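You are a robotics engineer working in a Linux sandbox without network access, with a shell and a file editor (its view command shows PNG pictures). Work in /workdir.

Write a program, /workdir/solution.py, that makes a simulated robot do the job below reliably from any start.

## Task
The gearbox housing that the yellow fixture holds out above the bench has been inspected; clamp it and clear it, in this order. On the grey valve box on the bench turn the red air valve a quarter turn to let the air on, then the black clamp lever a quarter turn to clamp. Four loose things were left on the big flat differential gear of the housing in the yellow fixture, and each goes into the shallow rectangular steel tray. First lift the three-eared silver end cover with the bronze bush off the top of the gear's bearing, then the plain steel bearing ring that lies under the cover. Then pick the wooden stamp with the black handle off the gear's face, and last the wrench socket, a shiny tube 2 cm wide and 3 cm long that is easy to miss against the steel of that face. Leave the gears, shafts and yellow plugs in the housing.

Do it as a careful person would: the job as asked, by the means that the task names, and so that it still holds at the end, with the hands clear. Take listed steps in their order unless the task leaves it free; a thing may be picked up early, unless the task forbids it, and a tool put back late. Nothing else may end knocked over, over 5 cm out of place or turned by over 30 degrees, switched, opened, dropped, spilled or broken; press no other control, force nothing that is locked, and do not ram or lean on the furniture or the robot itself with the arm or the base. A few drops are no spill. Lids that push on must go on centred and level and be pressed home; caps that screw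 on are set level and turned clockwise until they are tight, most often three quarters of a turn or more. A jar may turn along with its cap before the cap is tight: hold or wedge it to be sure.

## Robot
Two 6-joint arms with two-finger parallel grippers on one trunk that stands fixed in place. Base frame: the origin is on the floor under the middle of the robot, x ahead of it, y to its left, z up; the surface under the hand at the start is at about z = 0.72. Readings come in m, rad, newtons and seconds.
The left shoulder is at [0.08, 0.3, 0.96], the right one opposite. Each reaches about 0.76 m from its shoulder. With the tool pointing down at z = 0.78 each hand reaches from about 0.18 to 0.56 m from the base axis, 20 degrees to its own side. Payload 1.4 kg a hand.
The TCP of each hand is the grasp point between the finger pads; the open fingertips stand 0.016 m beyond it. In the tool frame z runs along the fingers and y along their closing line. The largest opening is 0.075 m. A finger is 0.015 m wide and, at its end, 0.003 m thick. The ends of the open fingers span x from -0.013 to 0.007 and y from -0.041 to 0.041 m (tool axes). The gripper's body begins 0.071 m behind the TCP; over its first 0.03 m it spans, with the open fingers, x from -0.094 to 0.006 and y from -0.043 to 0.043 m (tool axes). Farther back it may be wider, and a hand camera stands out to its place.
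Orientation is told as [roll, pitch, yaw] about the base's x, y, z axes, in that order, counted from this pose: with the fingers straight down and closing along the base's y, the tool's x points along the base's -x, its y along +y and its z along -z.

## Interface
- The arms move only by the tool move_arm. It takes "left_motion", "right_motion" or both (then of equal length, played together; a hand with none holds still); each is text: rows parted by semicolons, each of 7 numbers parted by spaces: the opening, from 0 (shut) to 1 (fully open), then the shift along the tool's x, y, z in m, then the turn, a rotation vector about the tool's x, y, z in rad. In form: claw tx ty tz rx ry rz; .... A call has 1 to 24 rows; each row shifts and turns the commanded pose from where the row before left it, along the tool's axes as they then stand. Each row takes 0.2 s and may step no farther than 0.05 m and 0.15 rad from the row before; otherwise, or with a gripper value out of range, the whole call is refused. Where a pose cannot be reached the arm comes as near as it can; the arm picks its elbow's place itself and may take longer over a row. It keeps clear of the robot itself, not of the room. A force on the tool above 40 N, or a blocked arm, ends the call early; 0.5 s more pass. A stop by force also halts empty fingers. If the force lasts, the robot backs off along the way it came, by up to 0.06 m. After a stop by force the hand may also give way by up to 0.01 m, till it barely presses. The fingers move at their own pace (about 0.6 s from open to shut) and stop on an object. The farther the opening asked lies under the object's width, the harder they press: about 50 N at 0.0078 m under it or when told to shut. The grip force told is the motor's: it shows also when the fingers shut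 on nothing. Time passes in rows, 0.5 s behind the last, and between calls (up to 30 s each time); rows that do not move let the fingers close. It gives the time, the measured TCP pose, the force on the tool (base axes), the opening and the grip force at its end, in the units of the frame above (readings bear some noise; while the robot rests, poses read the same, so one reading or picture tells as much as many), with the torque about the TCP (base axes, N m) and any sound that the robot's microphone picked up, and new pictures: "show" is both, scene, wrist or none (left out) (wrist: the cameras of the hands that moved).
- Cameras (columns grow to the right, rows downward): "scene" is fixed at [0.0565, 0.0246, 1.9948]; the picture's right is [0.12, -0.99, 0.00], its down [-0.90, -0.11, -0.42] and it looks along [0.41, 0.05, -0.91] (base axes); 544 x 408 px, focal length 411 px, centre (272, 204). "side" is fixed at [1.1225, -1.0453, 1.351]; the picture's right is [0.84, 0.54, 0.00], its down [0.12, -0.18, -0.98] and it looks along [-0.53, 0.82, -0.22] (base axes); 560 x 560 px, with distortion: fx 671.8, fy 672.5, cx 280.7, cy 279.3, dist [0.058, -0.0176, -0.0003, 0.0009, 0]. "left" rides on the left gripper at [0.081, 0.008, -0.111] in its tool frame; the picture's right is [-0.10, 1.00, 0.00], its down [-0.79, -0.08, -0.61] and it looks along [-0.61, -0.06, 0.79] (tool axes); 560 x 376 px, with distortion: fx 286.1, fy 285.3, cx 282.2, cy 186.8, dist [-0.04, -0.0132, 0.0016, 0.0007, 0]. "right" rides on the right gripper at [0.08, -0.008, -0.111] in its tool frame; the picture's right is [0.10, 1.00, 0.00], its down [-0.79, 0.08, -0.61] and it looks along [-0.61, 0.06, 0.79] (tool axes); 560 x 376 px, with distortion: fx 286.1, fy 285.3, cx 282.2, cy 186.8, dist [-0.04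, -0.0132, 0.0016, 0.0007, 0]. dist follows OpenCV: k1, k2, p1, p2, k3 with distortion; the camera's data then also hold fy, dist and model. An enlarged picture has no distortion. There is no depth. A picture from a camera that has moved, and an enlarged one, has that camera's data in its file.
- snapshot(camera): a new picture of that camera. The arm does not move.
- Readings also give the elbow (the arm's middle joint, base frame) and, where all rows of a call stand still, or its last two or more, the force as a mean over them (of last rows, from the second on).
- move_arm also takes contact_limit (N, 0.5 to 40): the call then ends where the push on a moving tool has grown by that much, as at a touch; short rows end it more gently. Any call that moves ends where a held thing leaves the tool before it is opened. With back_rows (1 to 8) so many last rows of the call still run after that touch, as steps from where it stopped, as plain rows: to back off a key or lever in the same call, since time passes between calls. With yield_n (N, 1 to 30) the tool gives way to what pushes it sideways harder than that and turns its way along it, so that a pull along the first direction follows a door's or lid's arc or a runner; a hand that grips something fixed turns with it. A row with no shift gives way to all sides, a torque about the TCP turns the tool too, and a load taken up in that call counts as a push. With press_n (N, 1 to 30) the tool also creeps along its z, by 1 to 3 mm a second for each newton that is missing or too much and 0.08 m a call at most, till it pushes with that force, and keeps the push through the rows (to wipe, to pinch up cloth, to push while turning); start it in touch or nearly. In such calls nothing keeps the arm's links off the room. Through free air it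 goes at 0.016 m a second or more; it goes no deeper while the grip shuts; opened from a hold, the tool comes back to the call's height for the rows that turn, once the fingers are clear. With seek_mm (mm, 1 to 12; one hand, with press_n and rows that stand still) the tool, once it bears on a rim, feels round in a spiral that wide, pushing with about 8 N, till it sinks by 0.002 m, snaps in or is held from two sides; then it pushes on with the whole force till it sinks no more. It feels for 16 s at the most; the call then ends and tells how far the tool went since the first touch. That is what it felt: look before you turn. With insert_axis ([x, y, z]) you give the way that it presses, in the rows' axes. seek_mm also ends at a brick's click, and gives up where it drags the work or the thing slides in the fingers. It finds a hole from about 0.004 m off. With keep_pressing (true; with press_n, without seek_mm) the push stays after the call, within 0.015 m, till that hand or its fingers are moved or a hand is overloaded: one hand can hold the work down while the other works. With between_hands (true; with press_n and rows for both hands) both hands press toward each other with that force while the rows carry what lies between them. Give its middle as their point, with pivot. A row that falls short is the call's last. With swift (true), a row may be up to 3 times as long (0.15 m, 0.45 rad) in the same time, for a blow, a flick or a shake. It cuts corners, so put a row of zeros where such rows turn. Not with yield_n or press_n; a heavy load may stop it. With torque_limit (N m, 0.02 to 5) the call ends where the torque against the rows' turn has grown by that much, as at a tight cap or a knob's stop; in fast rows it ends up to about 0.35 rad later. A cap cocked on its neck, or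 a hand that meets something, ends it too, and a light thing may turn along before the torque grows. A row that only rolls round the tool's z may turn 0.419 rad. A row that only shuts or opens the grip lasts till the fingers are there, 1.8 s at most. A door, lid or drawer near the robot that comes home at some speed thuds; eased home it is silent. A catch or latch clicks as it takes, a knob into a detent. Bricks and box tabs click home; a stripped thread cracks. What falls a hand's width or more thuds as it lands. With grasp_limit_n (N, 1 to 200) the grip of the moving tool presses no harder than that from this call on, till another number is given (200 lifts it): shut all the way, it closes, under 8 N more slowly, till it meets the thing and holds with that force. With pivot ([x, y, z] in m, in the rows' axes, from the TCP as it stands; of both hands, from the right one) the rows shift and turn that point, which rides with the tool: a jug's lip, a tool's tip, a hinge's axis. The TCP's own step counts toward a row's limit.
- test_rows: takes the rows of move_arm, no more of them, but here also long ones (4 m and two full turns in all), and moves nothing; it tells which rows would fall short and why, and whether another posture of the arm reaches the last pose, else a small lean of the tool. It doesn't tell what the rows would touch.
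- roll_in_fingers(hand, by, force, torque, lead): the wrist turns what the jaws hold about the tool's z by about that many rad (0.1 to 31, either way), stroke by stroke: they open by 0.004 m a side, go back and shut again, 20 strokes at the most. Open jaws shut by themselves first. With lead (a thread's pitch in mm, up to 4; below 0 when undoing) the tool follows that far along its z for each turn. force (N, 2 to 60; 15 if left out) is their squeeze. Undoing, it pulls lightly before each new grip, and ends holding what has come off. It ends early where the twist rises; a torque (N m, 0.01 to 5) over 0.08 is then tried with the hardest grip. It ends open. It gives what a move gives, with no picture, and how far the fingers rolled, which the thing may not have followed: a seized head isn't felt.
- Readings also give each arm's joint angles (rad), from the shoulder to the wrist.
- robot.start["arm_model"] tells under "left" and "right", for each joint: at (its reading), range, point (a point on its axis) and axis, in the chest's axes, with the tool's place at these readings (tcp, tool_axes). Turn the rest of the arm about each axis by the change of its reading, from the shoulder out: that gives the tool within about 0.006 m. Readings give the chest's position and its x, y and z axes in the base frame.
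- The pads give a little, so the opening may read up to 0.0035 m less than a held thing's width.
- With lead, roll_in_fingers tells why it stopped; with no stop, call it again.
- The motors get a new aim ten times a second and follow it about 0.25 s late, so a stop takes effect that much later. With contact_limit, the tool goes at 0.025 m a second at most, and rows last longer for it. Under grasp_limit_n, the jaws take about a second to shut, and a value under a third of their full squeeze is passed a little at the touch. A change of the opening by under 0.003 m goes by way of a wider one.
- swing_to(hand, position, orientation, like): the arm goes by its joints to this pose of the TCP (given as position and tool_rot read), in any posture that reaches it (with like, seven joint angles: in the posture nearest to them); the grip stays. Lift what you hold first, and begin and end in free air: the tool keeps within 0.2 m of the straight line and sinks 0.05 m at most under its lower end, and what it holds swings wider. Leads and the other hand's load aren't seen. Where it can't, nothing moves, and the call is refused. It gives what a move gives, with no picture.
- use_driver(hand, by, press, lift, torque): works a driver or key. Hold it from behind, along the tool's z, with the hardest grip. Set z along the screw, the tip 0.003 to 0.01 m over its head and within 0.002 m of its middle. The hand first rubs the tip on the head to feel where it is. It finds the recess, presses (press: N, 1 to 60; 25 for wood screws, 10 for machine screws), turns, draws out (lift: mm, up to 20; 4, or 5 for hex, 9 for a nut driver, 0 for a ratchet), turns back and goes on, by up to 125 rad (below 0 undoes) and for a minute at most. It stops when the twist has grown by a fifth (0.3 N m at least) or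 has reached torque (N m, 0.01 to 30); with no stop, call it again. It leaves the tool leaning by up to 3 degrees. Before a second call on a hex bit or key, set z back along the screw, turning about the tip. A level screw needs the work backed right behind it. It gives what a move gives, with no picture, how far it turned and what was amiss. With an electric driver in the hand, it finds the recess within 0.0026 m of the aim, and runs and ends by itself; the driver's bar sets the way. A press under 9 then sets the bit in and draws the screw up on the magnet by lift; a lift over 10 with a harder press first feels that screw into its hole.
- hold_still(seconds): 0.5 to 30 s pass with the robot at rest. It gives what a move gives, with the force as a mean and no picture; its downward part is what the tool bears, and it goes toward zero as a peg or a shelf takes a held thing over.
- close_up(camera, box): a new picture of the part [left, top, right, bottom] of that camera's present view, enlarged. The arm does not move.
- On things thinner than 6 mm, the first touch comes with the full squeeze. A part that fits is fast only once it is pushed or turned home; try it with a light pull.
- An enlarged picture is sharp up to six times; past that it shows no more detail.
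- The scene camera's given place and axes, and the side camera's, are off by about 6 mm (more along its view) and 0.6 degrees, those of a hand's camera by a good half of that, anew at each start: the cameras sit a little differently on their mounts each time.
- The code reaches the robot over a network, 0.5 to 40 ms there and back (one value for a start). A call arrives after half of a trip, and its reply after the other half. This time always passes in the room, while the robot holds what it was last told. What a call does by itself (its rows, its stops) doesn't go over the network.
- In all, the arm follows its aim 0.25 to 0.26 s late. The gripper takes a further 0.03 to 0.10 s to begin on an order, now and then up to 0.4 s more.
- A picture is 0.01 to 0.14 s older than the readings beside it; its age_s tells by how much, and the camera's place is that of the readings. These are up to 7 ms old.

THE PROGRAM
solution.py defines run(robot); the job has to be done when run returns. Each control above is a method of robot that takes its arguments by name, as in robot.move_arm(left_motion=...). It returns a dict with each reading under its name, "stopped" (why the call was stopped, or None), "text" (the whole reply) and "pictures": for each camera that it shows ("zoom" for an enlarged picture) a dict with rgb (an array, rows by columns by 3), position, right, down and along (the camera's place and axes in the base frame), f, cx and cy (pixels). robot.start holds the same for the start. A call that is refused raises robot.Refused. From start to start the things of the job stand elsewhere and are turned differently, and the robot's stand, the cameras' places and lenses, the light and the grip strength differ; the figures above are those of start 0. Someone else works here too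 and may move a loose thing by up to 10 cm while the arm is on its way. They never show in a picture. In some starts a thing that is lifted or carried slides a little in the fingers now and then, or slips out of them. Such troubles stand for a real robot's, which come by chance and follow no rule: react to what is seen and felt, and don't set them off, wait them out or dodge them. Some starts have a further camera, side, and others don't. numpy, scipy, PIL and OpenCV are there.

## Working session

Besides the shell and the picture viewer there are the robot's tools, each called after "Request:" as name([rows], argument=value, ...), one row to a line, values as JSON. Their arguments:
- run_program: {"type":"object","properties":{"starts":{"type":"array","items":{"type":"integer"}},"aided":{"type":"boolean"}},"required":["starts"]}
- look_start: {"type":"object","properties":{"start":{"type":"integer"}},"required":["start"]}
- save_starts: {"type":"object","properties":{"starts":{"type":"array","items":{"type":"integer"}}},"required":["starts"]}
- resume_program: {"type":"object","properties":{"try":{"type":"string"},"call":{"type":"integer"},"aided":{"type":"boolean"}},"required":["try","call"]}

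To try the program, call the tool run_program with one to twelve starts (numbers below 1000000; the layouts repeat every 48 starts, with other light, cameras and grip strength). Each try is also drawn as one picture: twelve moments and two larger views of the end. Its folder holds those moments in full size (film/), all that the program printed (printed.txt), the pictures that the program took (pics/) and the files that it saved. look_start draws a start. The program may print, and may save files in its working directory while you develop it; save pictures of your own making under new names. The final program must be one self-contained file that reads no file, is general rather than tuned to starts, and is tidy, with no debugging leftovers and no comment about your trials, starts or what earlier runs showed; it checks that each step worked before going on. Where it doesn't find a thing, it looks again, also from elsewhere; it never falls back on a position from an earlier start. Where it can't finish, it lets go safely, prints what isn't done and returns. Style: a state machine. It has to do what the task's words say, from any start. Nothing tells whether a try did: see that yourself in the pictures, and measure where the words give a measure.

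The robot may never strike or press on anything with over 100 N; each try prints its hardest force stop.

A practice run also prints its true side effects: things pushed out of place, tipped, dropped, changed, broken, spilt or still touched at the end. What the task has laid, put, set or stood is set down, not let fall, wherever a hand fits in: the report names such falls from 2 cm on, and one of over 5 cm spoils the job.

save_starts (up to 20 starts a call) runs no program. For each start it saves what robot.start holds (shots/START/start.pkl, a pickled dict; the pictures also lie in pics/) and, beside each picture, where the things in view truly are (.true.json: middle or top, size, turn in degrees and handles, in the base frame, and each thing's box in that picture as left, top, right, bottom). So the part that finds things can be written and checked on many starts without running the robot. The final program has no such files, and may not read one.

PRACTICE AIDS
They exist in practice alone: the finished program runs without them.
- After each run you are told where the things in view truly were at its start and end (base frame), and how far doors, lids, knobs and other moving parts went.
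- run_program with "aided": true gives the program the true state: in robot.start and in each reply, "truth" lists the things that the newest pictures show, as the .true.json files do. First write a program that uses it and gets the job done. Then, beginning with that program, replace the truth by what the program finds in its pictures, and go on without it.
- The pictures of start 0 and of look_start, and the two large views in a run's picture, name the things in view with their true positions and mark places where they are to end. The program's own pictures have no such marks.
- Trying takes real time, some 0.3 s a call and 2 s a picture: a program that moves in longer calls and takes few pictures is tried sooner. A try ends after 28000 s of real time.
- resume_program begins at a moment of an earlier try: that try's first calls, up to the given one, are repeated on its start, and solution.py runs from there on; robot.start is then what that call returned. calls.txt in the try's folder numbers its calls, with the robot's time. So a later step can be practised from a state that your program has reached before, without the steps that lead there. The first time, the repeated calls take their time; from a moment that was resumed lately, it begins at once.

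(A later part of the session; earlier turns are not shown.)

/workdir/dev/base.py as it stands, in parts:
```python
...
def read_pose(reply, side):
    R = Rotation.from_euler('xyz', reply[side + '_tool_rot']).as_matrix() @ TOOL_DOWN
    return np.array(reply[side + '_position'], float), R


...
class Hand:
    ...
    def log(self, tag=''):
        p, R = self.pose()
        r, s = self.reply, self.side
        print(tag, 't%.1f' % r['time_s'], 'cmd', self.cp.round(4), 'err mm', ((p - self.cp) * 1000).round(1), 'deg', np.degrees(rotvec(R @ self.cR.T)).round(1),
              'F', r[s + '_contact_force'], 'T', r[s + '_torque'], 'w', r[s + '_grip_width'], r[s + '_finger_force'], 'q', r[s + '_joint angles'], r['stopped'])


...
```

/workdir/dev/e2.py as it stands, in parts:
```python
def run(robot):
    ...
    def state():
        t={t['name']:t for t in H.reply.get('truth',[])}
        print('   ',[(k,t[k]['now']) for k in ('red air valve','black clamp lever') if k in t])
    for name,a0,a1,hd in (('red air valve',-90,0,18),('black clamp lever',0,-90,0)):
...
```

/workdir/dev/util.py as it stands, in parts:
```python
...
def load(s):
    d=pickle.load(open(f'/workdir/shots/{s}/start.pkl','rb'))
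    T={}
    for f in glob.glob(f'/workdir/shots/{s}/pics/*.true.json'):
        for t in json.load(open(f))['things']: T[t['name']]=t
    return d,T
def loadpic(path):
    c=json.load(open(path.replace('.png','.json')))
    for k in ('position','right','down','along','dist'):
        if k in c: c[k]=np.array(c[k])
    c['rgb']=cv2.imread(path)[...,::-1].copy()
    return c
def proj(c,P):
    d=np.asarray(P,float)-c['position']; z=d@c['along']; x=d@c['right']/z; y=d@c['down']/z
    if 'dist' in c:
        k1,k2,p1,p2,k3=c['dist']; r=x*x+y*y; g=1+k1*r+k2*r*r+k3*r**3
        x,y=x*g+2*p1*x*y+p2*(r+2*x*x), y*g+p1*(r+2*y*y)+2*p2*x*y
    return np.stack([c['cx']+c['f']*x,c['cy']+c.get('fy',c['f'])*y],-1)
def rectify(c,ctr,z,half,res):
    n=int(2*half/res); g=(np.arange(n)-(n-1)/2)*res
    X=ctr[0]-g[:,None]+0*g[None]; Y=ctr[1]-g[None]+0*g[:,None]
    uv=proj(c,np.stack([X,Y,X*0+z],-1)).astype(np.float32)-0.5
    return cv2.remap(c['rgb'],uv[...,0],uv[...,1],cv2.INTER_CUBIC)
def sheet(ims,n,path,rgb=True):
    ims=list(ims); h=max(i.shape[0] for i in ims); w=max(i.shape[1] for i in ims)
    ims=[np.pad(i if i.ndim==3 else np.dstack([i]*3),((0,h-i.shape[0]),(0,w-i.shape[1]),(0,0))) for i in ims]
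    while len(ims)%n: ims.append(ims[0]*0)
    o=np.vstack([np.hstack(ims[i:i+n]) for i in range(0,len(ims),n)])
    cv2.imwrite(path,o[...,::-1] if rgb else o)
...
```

View /tmp/v/a.png

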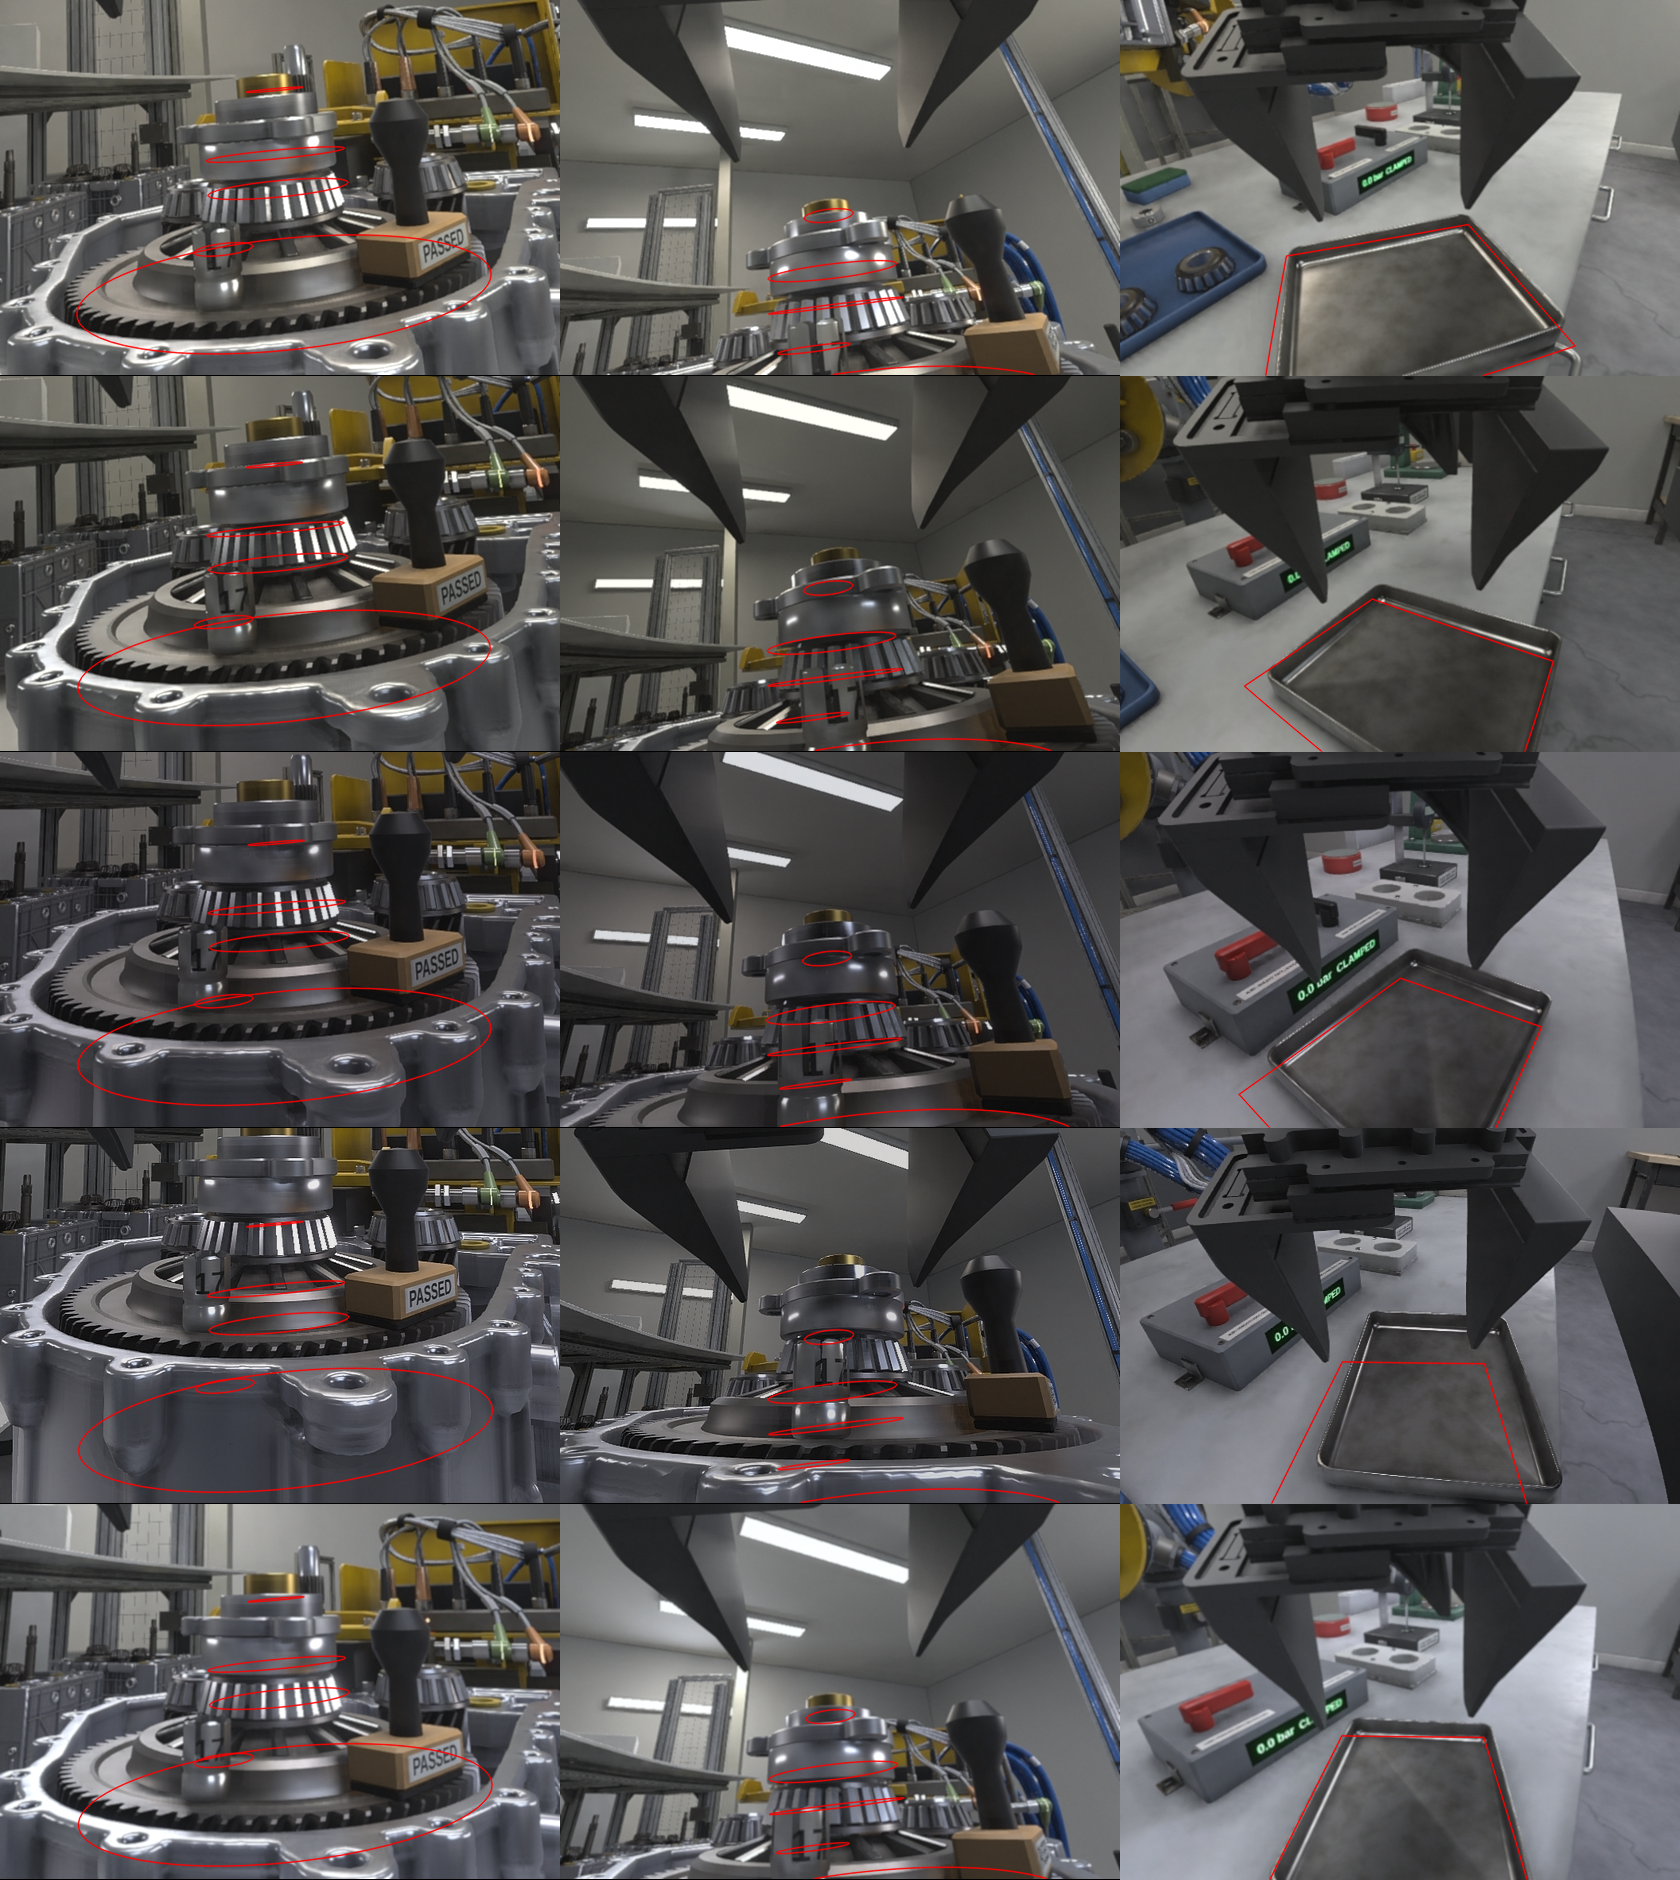

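```bash
cd /workdir/dev; python3 -c "
from util import *
from base import read_pose
ims=[]
for side in ('left','right'):
  for s in (0,2,3):
    d,T=load(s); c=d['pictures'][side]; p,R=read_pose(d,side)
    # views rectified onto the tool plane x=0.006
    res=0.00028; Y,Z=np.meshgrid(np.arange(-0.078,0.078,res),np.arange(-0.09,0.03,res))
    uv=proj(c,p+np.stack([Y*0+0.006,Y,Z],-1)@R.T).astype(np.float32)-0.5
    im=cv2.remap(c['rgb'],uv[...,0],uv[...,1],cv2.INTER_CUBIC); im=(255*(im/255.)**0.6).astype(np.uint8)
    for y in np.arange(-0.07,0.071,0.01): cv2.line(im,(int((y+0.078)/res),0),(int((y+0.078)/res),999),(255,0,0) if abs(y)<1e-4 else (0,120,255),1)
    for z in np.arange(-0.08,0.021,0.02): cv2.line(im,(0,int((z+0.09)/res)),(999,int((z+0.09)/res)),(255,0,0) if abs(z)<1e-4 else (0,120,255),1)
    ims.append(im)
    print(side,s,R.T@(c['position']-p),R.T@c['along'],c['f'],c['cx'],c['cy'])
sheet(ims,3,'/tmp/v/a.png')
"
```

```text
left 0 [ 0.08014182  0.00775725 -0.11114227] [-0.60998463 -0.05870067  0.79016316] 286.1 282.2 186.8
left 2 [ 0.08042461  0.00781642 -0.11104398] [-0.60896095 -0.06063297  0.79086772] 286.1 282.2 186.8
left 3 [ 0.08000034  0.00775434 -0.11106465] [-0.610035   -0.0580652   0.79022244] 286.1 282.2 186.8
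right 0 [ 0.08068811 -0.00772534 -0.11163032] [-0.60900171  0.0595268   0.79089461] 286.1 282.2 186.8
right 2 [ 0.08000622 -0.00802905 -0.11142926] [-0.6093118   0.06000339  0.79074194] 286.1 282.2 186.8
right 3 [ 0.08046033 -0.00755769 -0.11135563] [-0.61078414  0.06150159  0.78944985] 286.1 282.2 186.8
```

View /tmp/v/a.png

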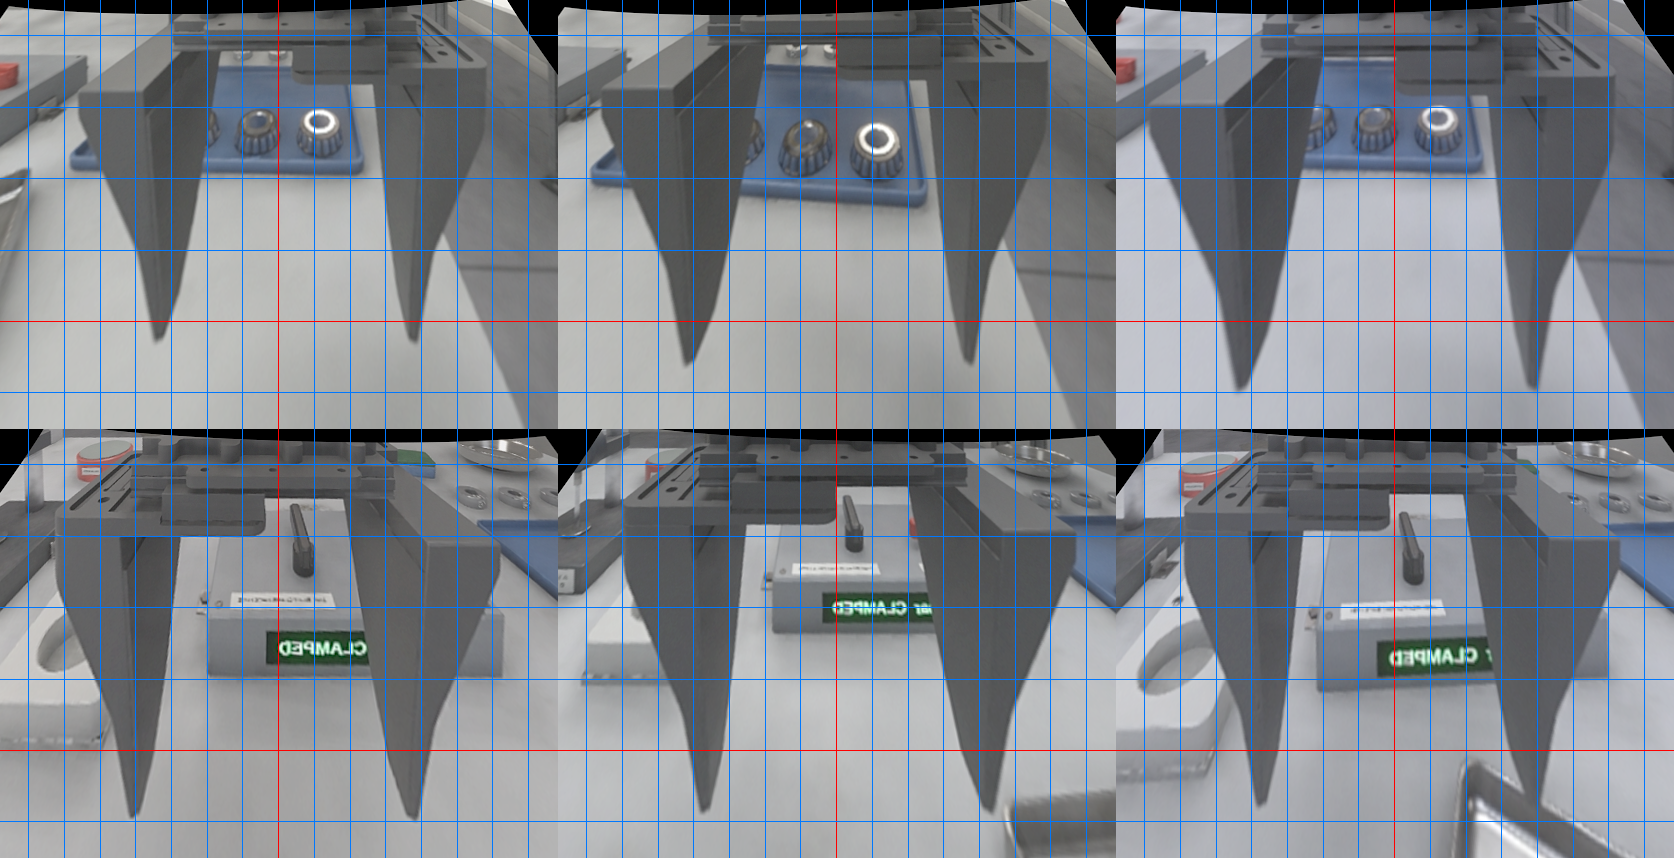

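```bash
cd /workdir/dev; python3 -c "
from util import *
d,T=load(34); f=sorted(glob.glob('../runs/009_start34/pics/*_zoom.png'))
def grid(im,half,res,step):
    n=im.shape[0]
    for k in np.arange(-round(half/step),round(half/step)+1):
        i=int(n/2+k*step/res)
        ov=im.copy(); col=(255,0,0) if k==0 else (0,160,255)
        cv2.line(ov,(i,0),(i,n),col,1); cv2.line(ov,(0,i),(n,i),col,1); im[:]=cv2.addWeighted(im,0.55,ov,0.45,0)
    return im
a=grid(rectify(loadpic(f[0]),T['bearing outer ring']['centre'],1.15,0.16,0.0004).copy(),0.16,0.0004,0.02)
b=grid(rectify(loadpic(f[2]),np.array(T['red air valve']['pivot'])+[0.02,-0.06,0],0.775,0.16,0.0004).copy(),0.16,0.0004,0.02)
c=grid(rectify(loadpic(f[1]),T['steel drip tray']['centre'],0.745,0.16,0.0004).copy(),0.16,0.0004,0.02)
z=loadpic('../runs/009_start2/pics/005_zoom.png') if 0 else loadpic(sorted(glob.glob('../runs/009_start0/pics/*_zoom.png'))[4])
e=cv2.resize(z['rgb'][::-1,::-1],None,fx=2,fy=2,interpolation=cv2.INTER_CUBIC)[:,160:960]
sheet([a,b,c,e],2,'/tmp/v/a.png')
"
```

```text
(no output)
```

View /tmp/v/a.png

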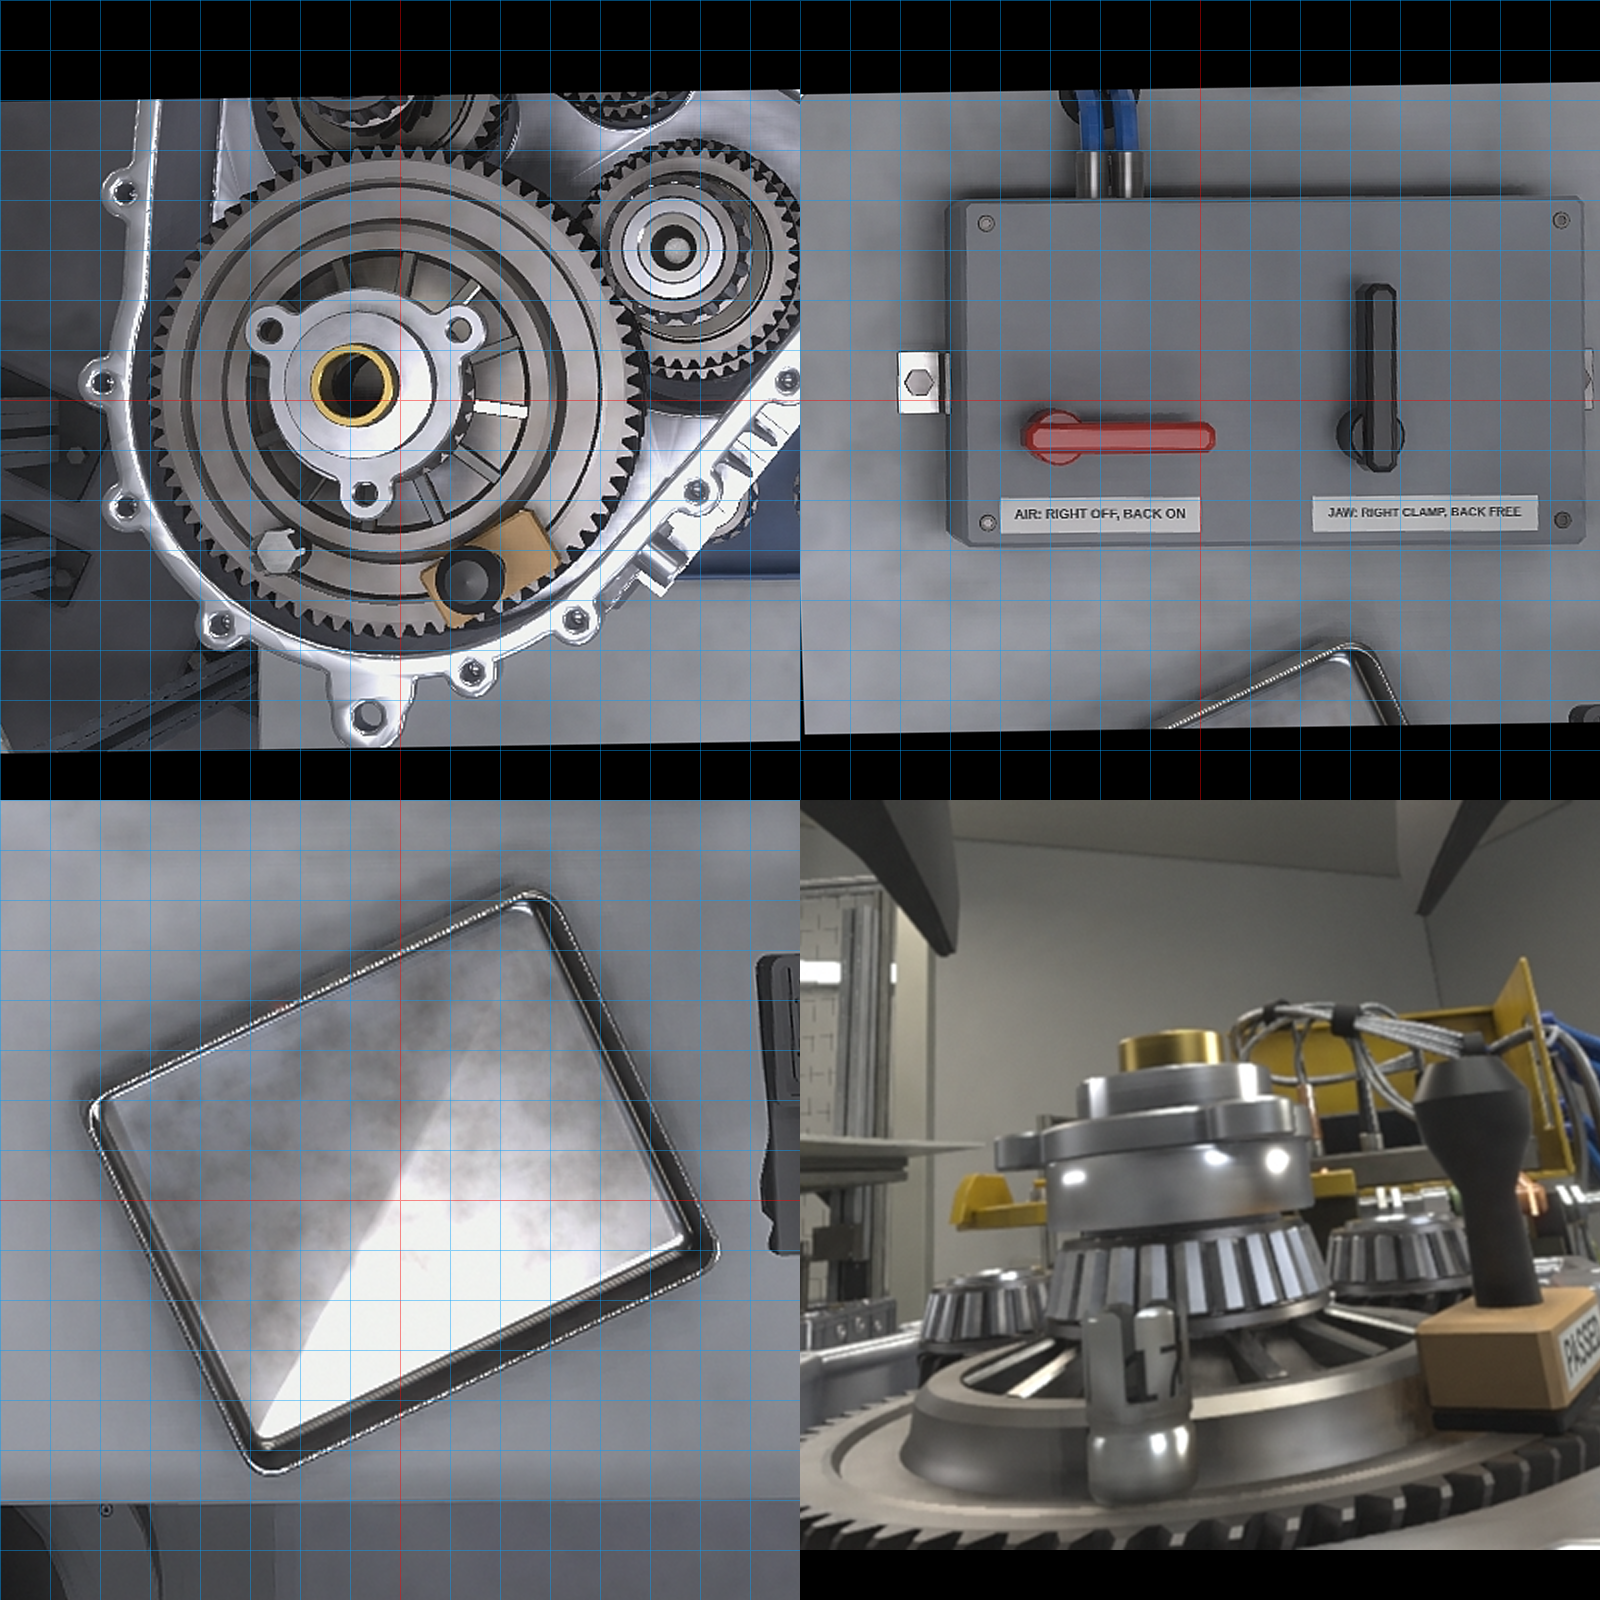

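```bash
mkdir -p /workdir/src; cd /workdir/src; cat > 10_geometry.py <<'E'
import copy
import itertools
import math

import cv2
import numpy as np
from numpy.lib.stride_tricks import sliding_window_view
from scipy.spatial.transform import Rotation

UP = np.array([0.0, 0.0, 1.0])
TOOL_DOWN = np.diag([-1.0, 1.0, -1.0])


# ---------------------------------------------------------------- geometry

def rot(vector):
    return cv2.Rodrigues(np.asarray(vector, float))[0]


def rotvec(matrix):
    return Rotation.from_matrix(matrix).as_rotvec()


def level(angle):
    """The level unit vector at a heading in degrees."""
    return np.array([math.cos(math.radians(angle)), math.sin(math.radians(angle)), 0.0])


def bearing(vector):
    return math.degrees(math.atan2(vector[1], vector[0]))


def wrap(angle):
    return (angle + 180.0) % 360.0 - 180.0


def spin(angle):
    return rot(UP * math.radians(angle))


def attitude(heading, dip):
    """Tool axes: jaws level, fingers pointing along a heading and dipping below the horizon."""
    return spin(heading) @ rot([0.0, math.radians(dip - 90.0), 0.0]) @ TOOL_DOWN


class Solid:
    """An upright prism or cone: a rectangle grown by a radius that may taper from foot to top."""

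    def __init__(self, z, radius=0.0, half=(0.0, 0.0), at=(0.0, 0.0), seen='fts', filled=True):
        self.z = np.broadcast_to(z, 2) / 1000.0
        self.radius = np.broadcast_to(radius, 2) / 1000.0
        self.half = np.array(half) / 1000.0
        self.at = np.array(at) / 1000.0
        self.seen = seen  # which edges show: foot, top, sides
        self.filled = filled

    def outline(self, end, spacing):
        corners = np.array([[1, 1], [-1, 1], [-1, -1], [1, -1]]).repeat(12, axis=0)
        angles = (np.arange(4)[:, None] + np.linspace(0, 1, 12)).ravel() * math.pi / 2
        loop = corners * self.half + self.radius[end] * np.stack([np.cos(angles), np.sin(angles)], 1)
        return np.c_[np.vstack([loop, loop[:1]]) + self.at, np.full(49, self.z[end])]

    def edges(self, eye, spacing):
        lines = [self.outline(0, spacing), self.outline(1, spacing)]
        shown = [line for line, key in zip(lines, 'ft') if key in self.seen]
        if 's' in self.seen:
            sight = lines[0] + lines[1] - 2 * eye
            side = np.cross(lines[0].mean(0) - eye, UP * (self.z[1] - self.z[0]))
            spread = sight @ side / (sight @ (lines[0].mean(0) - eye))
            shown += [np.array([lines[0][i], lines[1][i]]) for i in (spread.argmin(), spread.argmax())]
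        return [sample_line(line, spacing) for line in shown]

    def distance(self, points):
        flat = np.abs(points[..., :2] - self.at) - self.half
        across = (np.linalg.norm(np.maximum(flat, 0), axis=-1) + np.minimum(flat.max(-1), 0)
                  - np.interp(points[..., 2], self.z, self.radius))
        along = np.maximum(self.z[0] - points[..., 2], points[..., 2] - self.z[1])
        return np.hypot(np.maximum(across, 0), np.maximum(along, 0)) + np.minimum(np.maximum(across, along), 0)


def sample_line(line, spacing):
    """Evenly spaced points of a polyline, each with a second point a little farther on."""
    run = np.r_[0, np.cumsum(np.linalg.norm(np.diff(line, axis=0), axis=1))]
    count = max(1, round(run[-1] / spacing))
    steps = (np.arange(count)[:, None] + 0.5) * run[-1] / count + [0.0, 1e-4]
    return np.stack([np.interp(steps, run, line[:, k]) for k in range(3)], -1)


class Thing:
    """A shape standing upright somewhere; `at` is the origin of its solids."""

    def __init__(self, shape, at, yaw=0.0):
        self.shape, self.at, self.yaw = shape, np.array(at, float), float(yaw)

    def world(self, local):
        return self.at + np.asarray(local, float) @ spin(self.yaw).T

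    def local(self, points):
        return (points - self.at) @ spin(self.yaw)

    def distance(self, points):
        local = self.local(points)
        return np.min([s.distance(local) for s in self.shape if s.filled] + [np.ones(local.shape[:-1])], axis=0)

    def edges(self, view, others=(), pixels=3.0):
        """Pairs of neighbouring points on the edges that the view can see."""
        spacing = pixels * np.linalg.norm(self.at - view.eye) / view.f
        eye = self.local(view.eye)
        pairs = self.world(np.concatenate([line for s in self.shape for line in s.edges(eye, spacing)]))
        sight = view.eye - pairs[:, 0]
        sight /= np.linalg.norm(sight, axis=1, keepdims=True)
        rays = pairs[:, :1] + sight[:, None] * np.geomspace(0.002, 0.13, 26)[:, None]
        free = np.min([thing.distance(rays).min(1) for thing in (self, *others)], axis=0) > -0.0003
        return pairs[free]
E
cat > 20_shapes.py <<'E'


# ---------------------------------------------------------------- shapes, in millimetres

def mark(z, radius=0.0, half=(0, 0), at=(0, 0)):
    return Solid(z, radius, half, at, seen='t', filled=False)


BENCH_Z = 0.72
FACE_Z = 1.161
BOX_HEIGHT = 0.055
SEAT = 0.040

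GEAR = [Solid((-30, 0), 94.5, seen=''), mark(0, 90), mark(0, 82), Solid((-2, 10), (67, 60.5)), mark(10, 51),
        Solid((17, 20), 37, seen='fs'), Solid((20, 36), (36.5, 32)), Solid((10, 40), 29, seen='t')]
BOLT_HOLES = [(80, 110), (4, 119), (-46, 110), (-93, 71), (-112, -29), (-91, -71), (-40, -119), (4, -155)]
HOUSING = ([Solid((-150, -12), 113, seen=''), Solid((-24, -12), 12, (10, 0), (-119, 12), seen=''),
            mark(-12, 6, at=(-130, 12))]
           + [mark(-12, 4.5, at=hole) for hole in BOLT_HOLES]
           + [Solid((-40, -12), 9, at=hole, seen='') for hole in BOLT_HOLES])
RING = [Solid((0, 16), 34)]
COVER = [Solid((0, 10), 35), Solid((10, 20), 27.3), Solid((20, 31.5), 14.7)]
STAMP = [Solid((0, 3), 0, (24, 12), seen='f'), Solid((3, 19), 1, (24, 12)), Solid((19, 42), (7.5, 6.5), seen='s'),
         Solid((42, 54), (6.5, 12), seen='s'), Solid((54, 61), (12, 13), seen='s'), Solid((61, 68), (13, 7), seen='ts')]
SOCKET = [Solid((0, 28), 11)]
TRAY = [Solid((0, 25), 12, (73, 93), filled=False, seen='t'), mark(2, 6, (73, 93))]
VALVE_BOX = [Solid((-55, 0), 1, (69, 124), (25, -90)), mark(0, 0, (7, 40), (-32, -20)), mark(0, 0, (7, 45), (-32, -150)),
             Solid((-38, -14), 0, (0, 70), (-45.5, -90), filled=False)]
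LEVER = [Solid((0, 22), 11, seen='fs'), Solid((14, 34), 1, (35, 5), (26, 0))]
E
cat > 30_vision.py <<'E'


# ---------------------------------------------------------------- pictures and model fitting

class View:
    """A picture without distortion, and the pinhole camera that took it."""

    def __init__(self, picture):
        self.eye = np.array(picture['position'], float)
        u, _, vt = np.linalg.svd(np.stack([picture[k] for k in ('right', 'down', 'along')], 1))
        self.axes = u @ vt
        self.f = float(picture['f'])
        self.centre = np.array([picture['cx'], picture['cy']]) - 0.5
        self.rgb = np.ascontiguousarray(picture['rgb'])
        self.size = np.array(self.rgb.shape[1::-1])
        if picture.get('dist') is not None:
            ideal = np.array([[self.f, 0, self.centre[0]], [0, self.f, self.centre[1]], [0, 0, 1]])
            real = ideal.copy()
            real[1, 1] = picture.get('fy', self.f)
            maps = cv2.initUndistortRectifyMap(real, np.array(picture['dist'], float), None, ideal,
                                               tuple(self.size), cv2.CV_32FC1)
            self.rgb = cv2.remap(self.rgb, *maps, cv2.INTER_CUBIC, borderMode=cv2.BORDER_REPLICATE)
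        self.fields = {}

    def placed(self, eye, axes):
        view = copy.copy(self)
        view.eye, view.axes = eye, axes
        return view

    def pixels(self, points):
        local = (points - self.eye) @ self.axes
        return self.centre + self.f * local[..., :2] / np.maximum(local[..., 2:], 1e-3)

    def on_plane(self, pixels, z):
        rays = np.concatenate([(pixels - self.centre) / self.f, np.ones_like(pixels[..., :1])], -1) @ self.axes.T
        return self.eye + rays * (z - self.eye[2]) / rays[..., 2:]

    def shows(self, pixels, border=2):
        return ((pixels > border) & (pixels < self.size - 1 - border)).all(-1)

    def field(self, blur):
        """Edge strength, evened out over the picture, as a complex number at twice the edge's angle."""
        if blur not in self.fields:
            tone = cv2.GaussianBlur(np.log(self.rgb.astype(np.float32) + 20), (0, 0), blur)
            slope = (cv2.Sobel(tone, -1, 1, 0) + 1j * cv2.Sobel(tone, -1, 0, 1)) * blur / 8
            power = (np.abs(slope) ** 2).mean(2).astype(np.float32)
            floor = cv2.GaussianBlur(power, (0, 0), 2.5 * blur) + 0.012 ** 2
            self.fields[blur] = ((slope ** 2).mean(2) / (floor + 0.5 * power)).astype(np.complex64)
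        return self.fields[blur]

    def lines(self, pairs):
        """Pixels of edge points, and the edges' normals there as complex numbers."""
        ends = self.pixels(pairs)
        step = ends[:, 1] - ends[:, 0]
        normal = -step[:, 1] + 1j * step[:, 0]
        return ends[:, 0], normal / (np.abs(normal) + 1e-12)

    def responses(self, pairs, offsets, blur):
        """How well the picture bears out each edge point, at offsets in pixels across the edge."""
        pixels, normal = self.lines(pairs)
        probes = (pixels[:, :1] + 1j * pixels[:, 1:] + normal[:, None] * offsets).astype(np.complex64)
        field = self.field(blur)
        found = cv2.remap(field.view(np.float32).reshape(*field.shape, 2), probes.real.copy(), probes.imag.copy(),
                          cv2.INTER_LINEAR)
        return ((found[..., 0] + 1j * found[..., 1]) * np.conj(normal[:, None]) ** 2).real

    def score(self, pairs, blur=1.0):
        pairs = pairs[self.shows(self.pixels(pairs[:, 0]))]
        return float(self.responses(pairs, np.zeros(1), blur).mean()) if len(pairs) > 5 else 0.0

    def best_shift(self, pairs, reach, blur=2.0):
        """The shift in pixels, up to reach, that lays the edges best on the picture, and its score."""
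        pixels, normal = self.lines(pairs)
        inside = self.shows(pixels, -reach / 2)
        half = max(1, int(reach / 2))
        if ('windows', blur, half) not in self.fields:
            padded = np.pad(self.field(blur)[::2, ::2], 2 * half + 1)
            self.fields['windows', blur, half] = sliding_window_view(padded, (2 * half + 1,) * 2)
        u, v = (np.rint(pixels[inside] / 2).astype(int) + half + 1).T
        weights = (np.conj(normal[inside]) ** 2).astype(np.complex64)
        scores = np.tensordot(weights, self.fields['windows', blur, half][v, u], 1).real
        v, u = np.unravel_index(scores.argmax(), scores.shape)
        return 2.0 * (np.array([u, v]) - half), float(scores.max()) / math.sqrt(max(len(weights), 1) * len(pairs))


def snap(model, x, spread, widths=(4, 3, 2, 1.5, 1.2), blur=1.0):
    """Pull the parameters x, each within about its spread of zero, till the model's edges lie on the pictures'.

    model(x) gives a list of (view, edge pairs). Returns x and its information matrix."""
    x, spread = np.array(x, float), np.array(spread, float)
    for width in np.repeat(widths, 3):
        offsets = np.linspace(-2.5, 2.5, 17) * width
        nudged = [model(x + 1e-3 * step) for step in np.diag(spread)]
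        information, pull = np.zeros((len(x), len(x))), np.zeros(len(x))
        for k, (view, pairs) in enumerate(model(x)):
            pixels, normal = view.lines(pairs)
            weights = np.maximum(view.responses(pairs, offsets, blur), 0) ** 3 * np.exp(-0.5 * (offsets / width) ** 2)
            total = weights.sum(1) + 1e-9
            trust = 0.1 * total / (total + 1.0) * view.shows(pixels)
            moves = np.stack([n[k][0].pixels(n[k][1][:, 0]) - pixels for n in nudged], -1) / 1e-3
            jacobian = moves[:, 0] * normal.real[:, None] + moves[:, 1] * normal.imag[:, None]
            information += jacobian.T @ (jacobian * trust[:, None])
            pull += jacobian.T @ (trust * (weights @ offsets) / total)
        x += 1.3 * spread * np.linalg.solve(information + np.eye(len(x)), pull - x / spread)
    return x, information / np.outer(spread, spread)


def scenery(things, view, pixels=3.0):
    return np.concatenate([thing.edges(view, [t for t in things if t is not thing], pixels) for thing in things])


def register(view, things, centre, shift, turn):
    """The view with its camera moved to where the things are seen from; shift (m) and turn (rad) bound the search."""
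    sight = centre - view.eye
    distance = np.linalg.norm(sight)
    sight /= distance
    across = np.cross(sight, UP)
    across /= np.linalg.norm(across)
    frame = np.stack([across, np.cross(sight, across), sight], 1)

    def orbit(x):
        turned = rot(frame @ x[3:])
        return view.placed(centre + turned @ (view.eye + frame @ x[:3] - centre), turned @ view.axes)

    scale = view.f / distance
    reach = view.f * turn + shift * scale
    pairs = scenery(things, view, 5.0)
    guesses = []
    for depth, pitch, yaw, roll in itertools.product(*(np.linspace(-1, 1, n) for n in (5, 7, 3, 5))):
        x = np.array([0, 0, depth * shift * 0.7, pitch * (shift / distance + turn / 2), yaw * turn / 2, roll * turn])
        trial = orbit(x)
        moved, score = trial.best_shift(pairs, reach)
        x[:3] -= frame.T @ rot(-frame @ x[3:]) @ trial.axes[:, :2] @ moved * (distance - x[2]) / view.f
        guesses.append((score, x))
    spread = np.r_[[shift + turn * distance] * 2, shift, [turn + shift / distance] * 2, turn]
    fits = []
    for _, x in sorted(guesses, key=lambda g: -g[0])[:6]:
        for widths in ((4, 3), (2, 1.5, 1.2)):
            pairs = scenery(things, orbit(x))
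            x, _ = snap(lambda y: [(orbit(y), pairs)], x, spread, widths)
        fits.append((orbit(x).score(pairs), x))
    score, x = max(fits, key=lambda f: f[0])
    return orbit(x), score
E
cd ../dev; cat > lib.py <<'E'
import glob as _g
for _f in sorted(_g.glob('/workdir/src/*.py')): exec(compile(open(_f).read(),_f,'exec'))
from util import load,loadpic,sheet
import glob,time,pickle,json
np.set_printoptions(suppress=True,linewidth=200,precision=4)
def draw(view,pairs,s=1,flip=False,col=(255,0,0),im=None,txt=None):
    if im is None: im=cv2.resize(view.rgb,None,fx=s,fy=s,interpolation=cv2.INTER_CUBIC) if s!=1 else view.rgb.copy()
    if pairs is not None and len(pairs):
      for u,v in np.rint((view.pixels(pairs[:,0])+0.5)*s-0.5).astype(int):
        if 0<=u<im.shape[1] and 0<=v<im.shape[0]: im[v,u]=col; im[v,max(u-1,0)]=col
    if flip: im=im[::-1,::-1].copy()
    if txt: cv2.putText(im,txt,(4,16),0,0.5,(255,255,0),1,cv2.LINE_AA)
    return im
def truth_things(T):
    g=np.array(T['bearing outer ring']['centre']); yaw=T['bearing outer ring']['yaw']+90
    gear=Thing(GEAR+HOUSING,[g[0],g[1],FACE_Z],yaw)
    foot=lambda n:[*T[n]['centre'][:2],T[n]['foot_top_z'][0]]
    return dict(gear=gear,ring=Thing(RING,foot('bearing outer ring')),cover=Thing(COVER,foot('bearing end cover')),
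      stamp=Thing(STAMP,foot('inspection stamp'),T['inspection stamp']['yaw']),socket=Thing(SOCKET,foot('socket')),
      tray=Thing(TRAY,foot('steel drip tray'),T['steel drip tray']['yaw']),box=Thing(VALVE_BOX,T['red air valve']['pivot'],yaw),
      red=Thing(LEVER,T['red air valve']['pivot'],yaw-90),black=Thing(LEVER,T['black clamp lever']['pivot'],yaw))
E
cat > t1.py <<'E'
from lib import *
ims=[]
for s in (0,2,6,8,34):
    d,T=load(s); W=truth_things(T); things=[W[k] for k in ('gear','ring','cover','stamp','socket')]
    for x in sorted(glob.glob(f'../runs/009_start{s}/pics/*_zoom.png'))[3:]:
        v=View(loadpic(x)); t=time.time()
        w,sc=register(v,things,W['gear'].at+UP*0.03,0.04,0.1)
        print(s,x[-12:],'%.2f'%sc,((w.eye-v.eye)*1000).round(1),np.degrees(rotvec(w.axes@v.axes.T)).round(1),'%.1fs'%(time.time()-t))
        ims.append(draw(w,scenery(things,w),flip=True,txt='%.2f'%sc))
sheet(ims,3,'/tmp/v/a.png')
E
python3 t1.py
```

```text
0 007_zoom.png 0.37 [ -6.4  18.2 -11.6] [-0.6 -0.5 -3.6] 63.2s
0 009_zoom.png 0.33 [  0.9  11.3 -11.2] [-0.1 -0.9 -3.5] 36.7s
0 011_zoom.png 0.33 [-3.3  6.6 -4.9] [ 1.3  0.5 -1.2] 19.6s
2 007_zoom.png 0.23 [  4.4  18.3 -33.4] [-1.2 -2.  -3.1] 43.1s
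2 009_zoom.png 0.29 [ 12.2   8.5 -12.8] [ 0.7  1.5 -2.6] 29.7s
2 011_zoom.png 0.22 [ 32.7  14.7 -47.4] [ -6.7 -10.1  -7.1] 21.6s
6 007_zoom.png 0.22 [  7.8   4.6 -34.4] [-3.7  0.1 -2.9] 43.3s
6 009_zoom.png 0.22 [  0.   43.8 -52.5] [-11.6 -11.1   4.2] 29.5s
6 011_zoom.png 0.17 [  9.2  -3.2 -31.1] [-4.5 -0.7 -1. ] 19.8s
8 007_zoom.png 0.10 [  8.5  -5.9 -78.8] [-5.7 -2.1 -0.4] 41.9s
8 009_zoom.png 0.14 [-18.9  47.4 -59.6] [-8.3 -4.2  2.6] 31.0s
8 011_zoom.png 0.17 [  9.8   5.2 -77.4] [-7.7 -4.  -1.8] 22.3s
34 007_zoom.png 0.34 [ -4.   22.6 -18. ] [-4.2  0.4 -4.8] 46.4s
34 009_zoom.png 0.31 [ -9.5  -4.9 -12.2] [-4.   1.6 -0. ] 31.0s
34 011_zoom.png 0.20 [ -9.7   1.5 -29.2] [-7.1 -2.1  0.3] 22.1s
```

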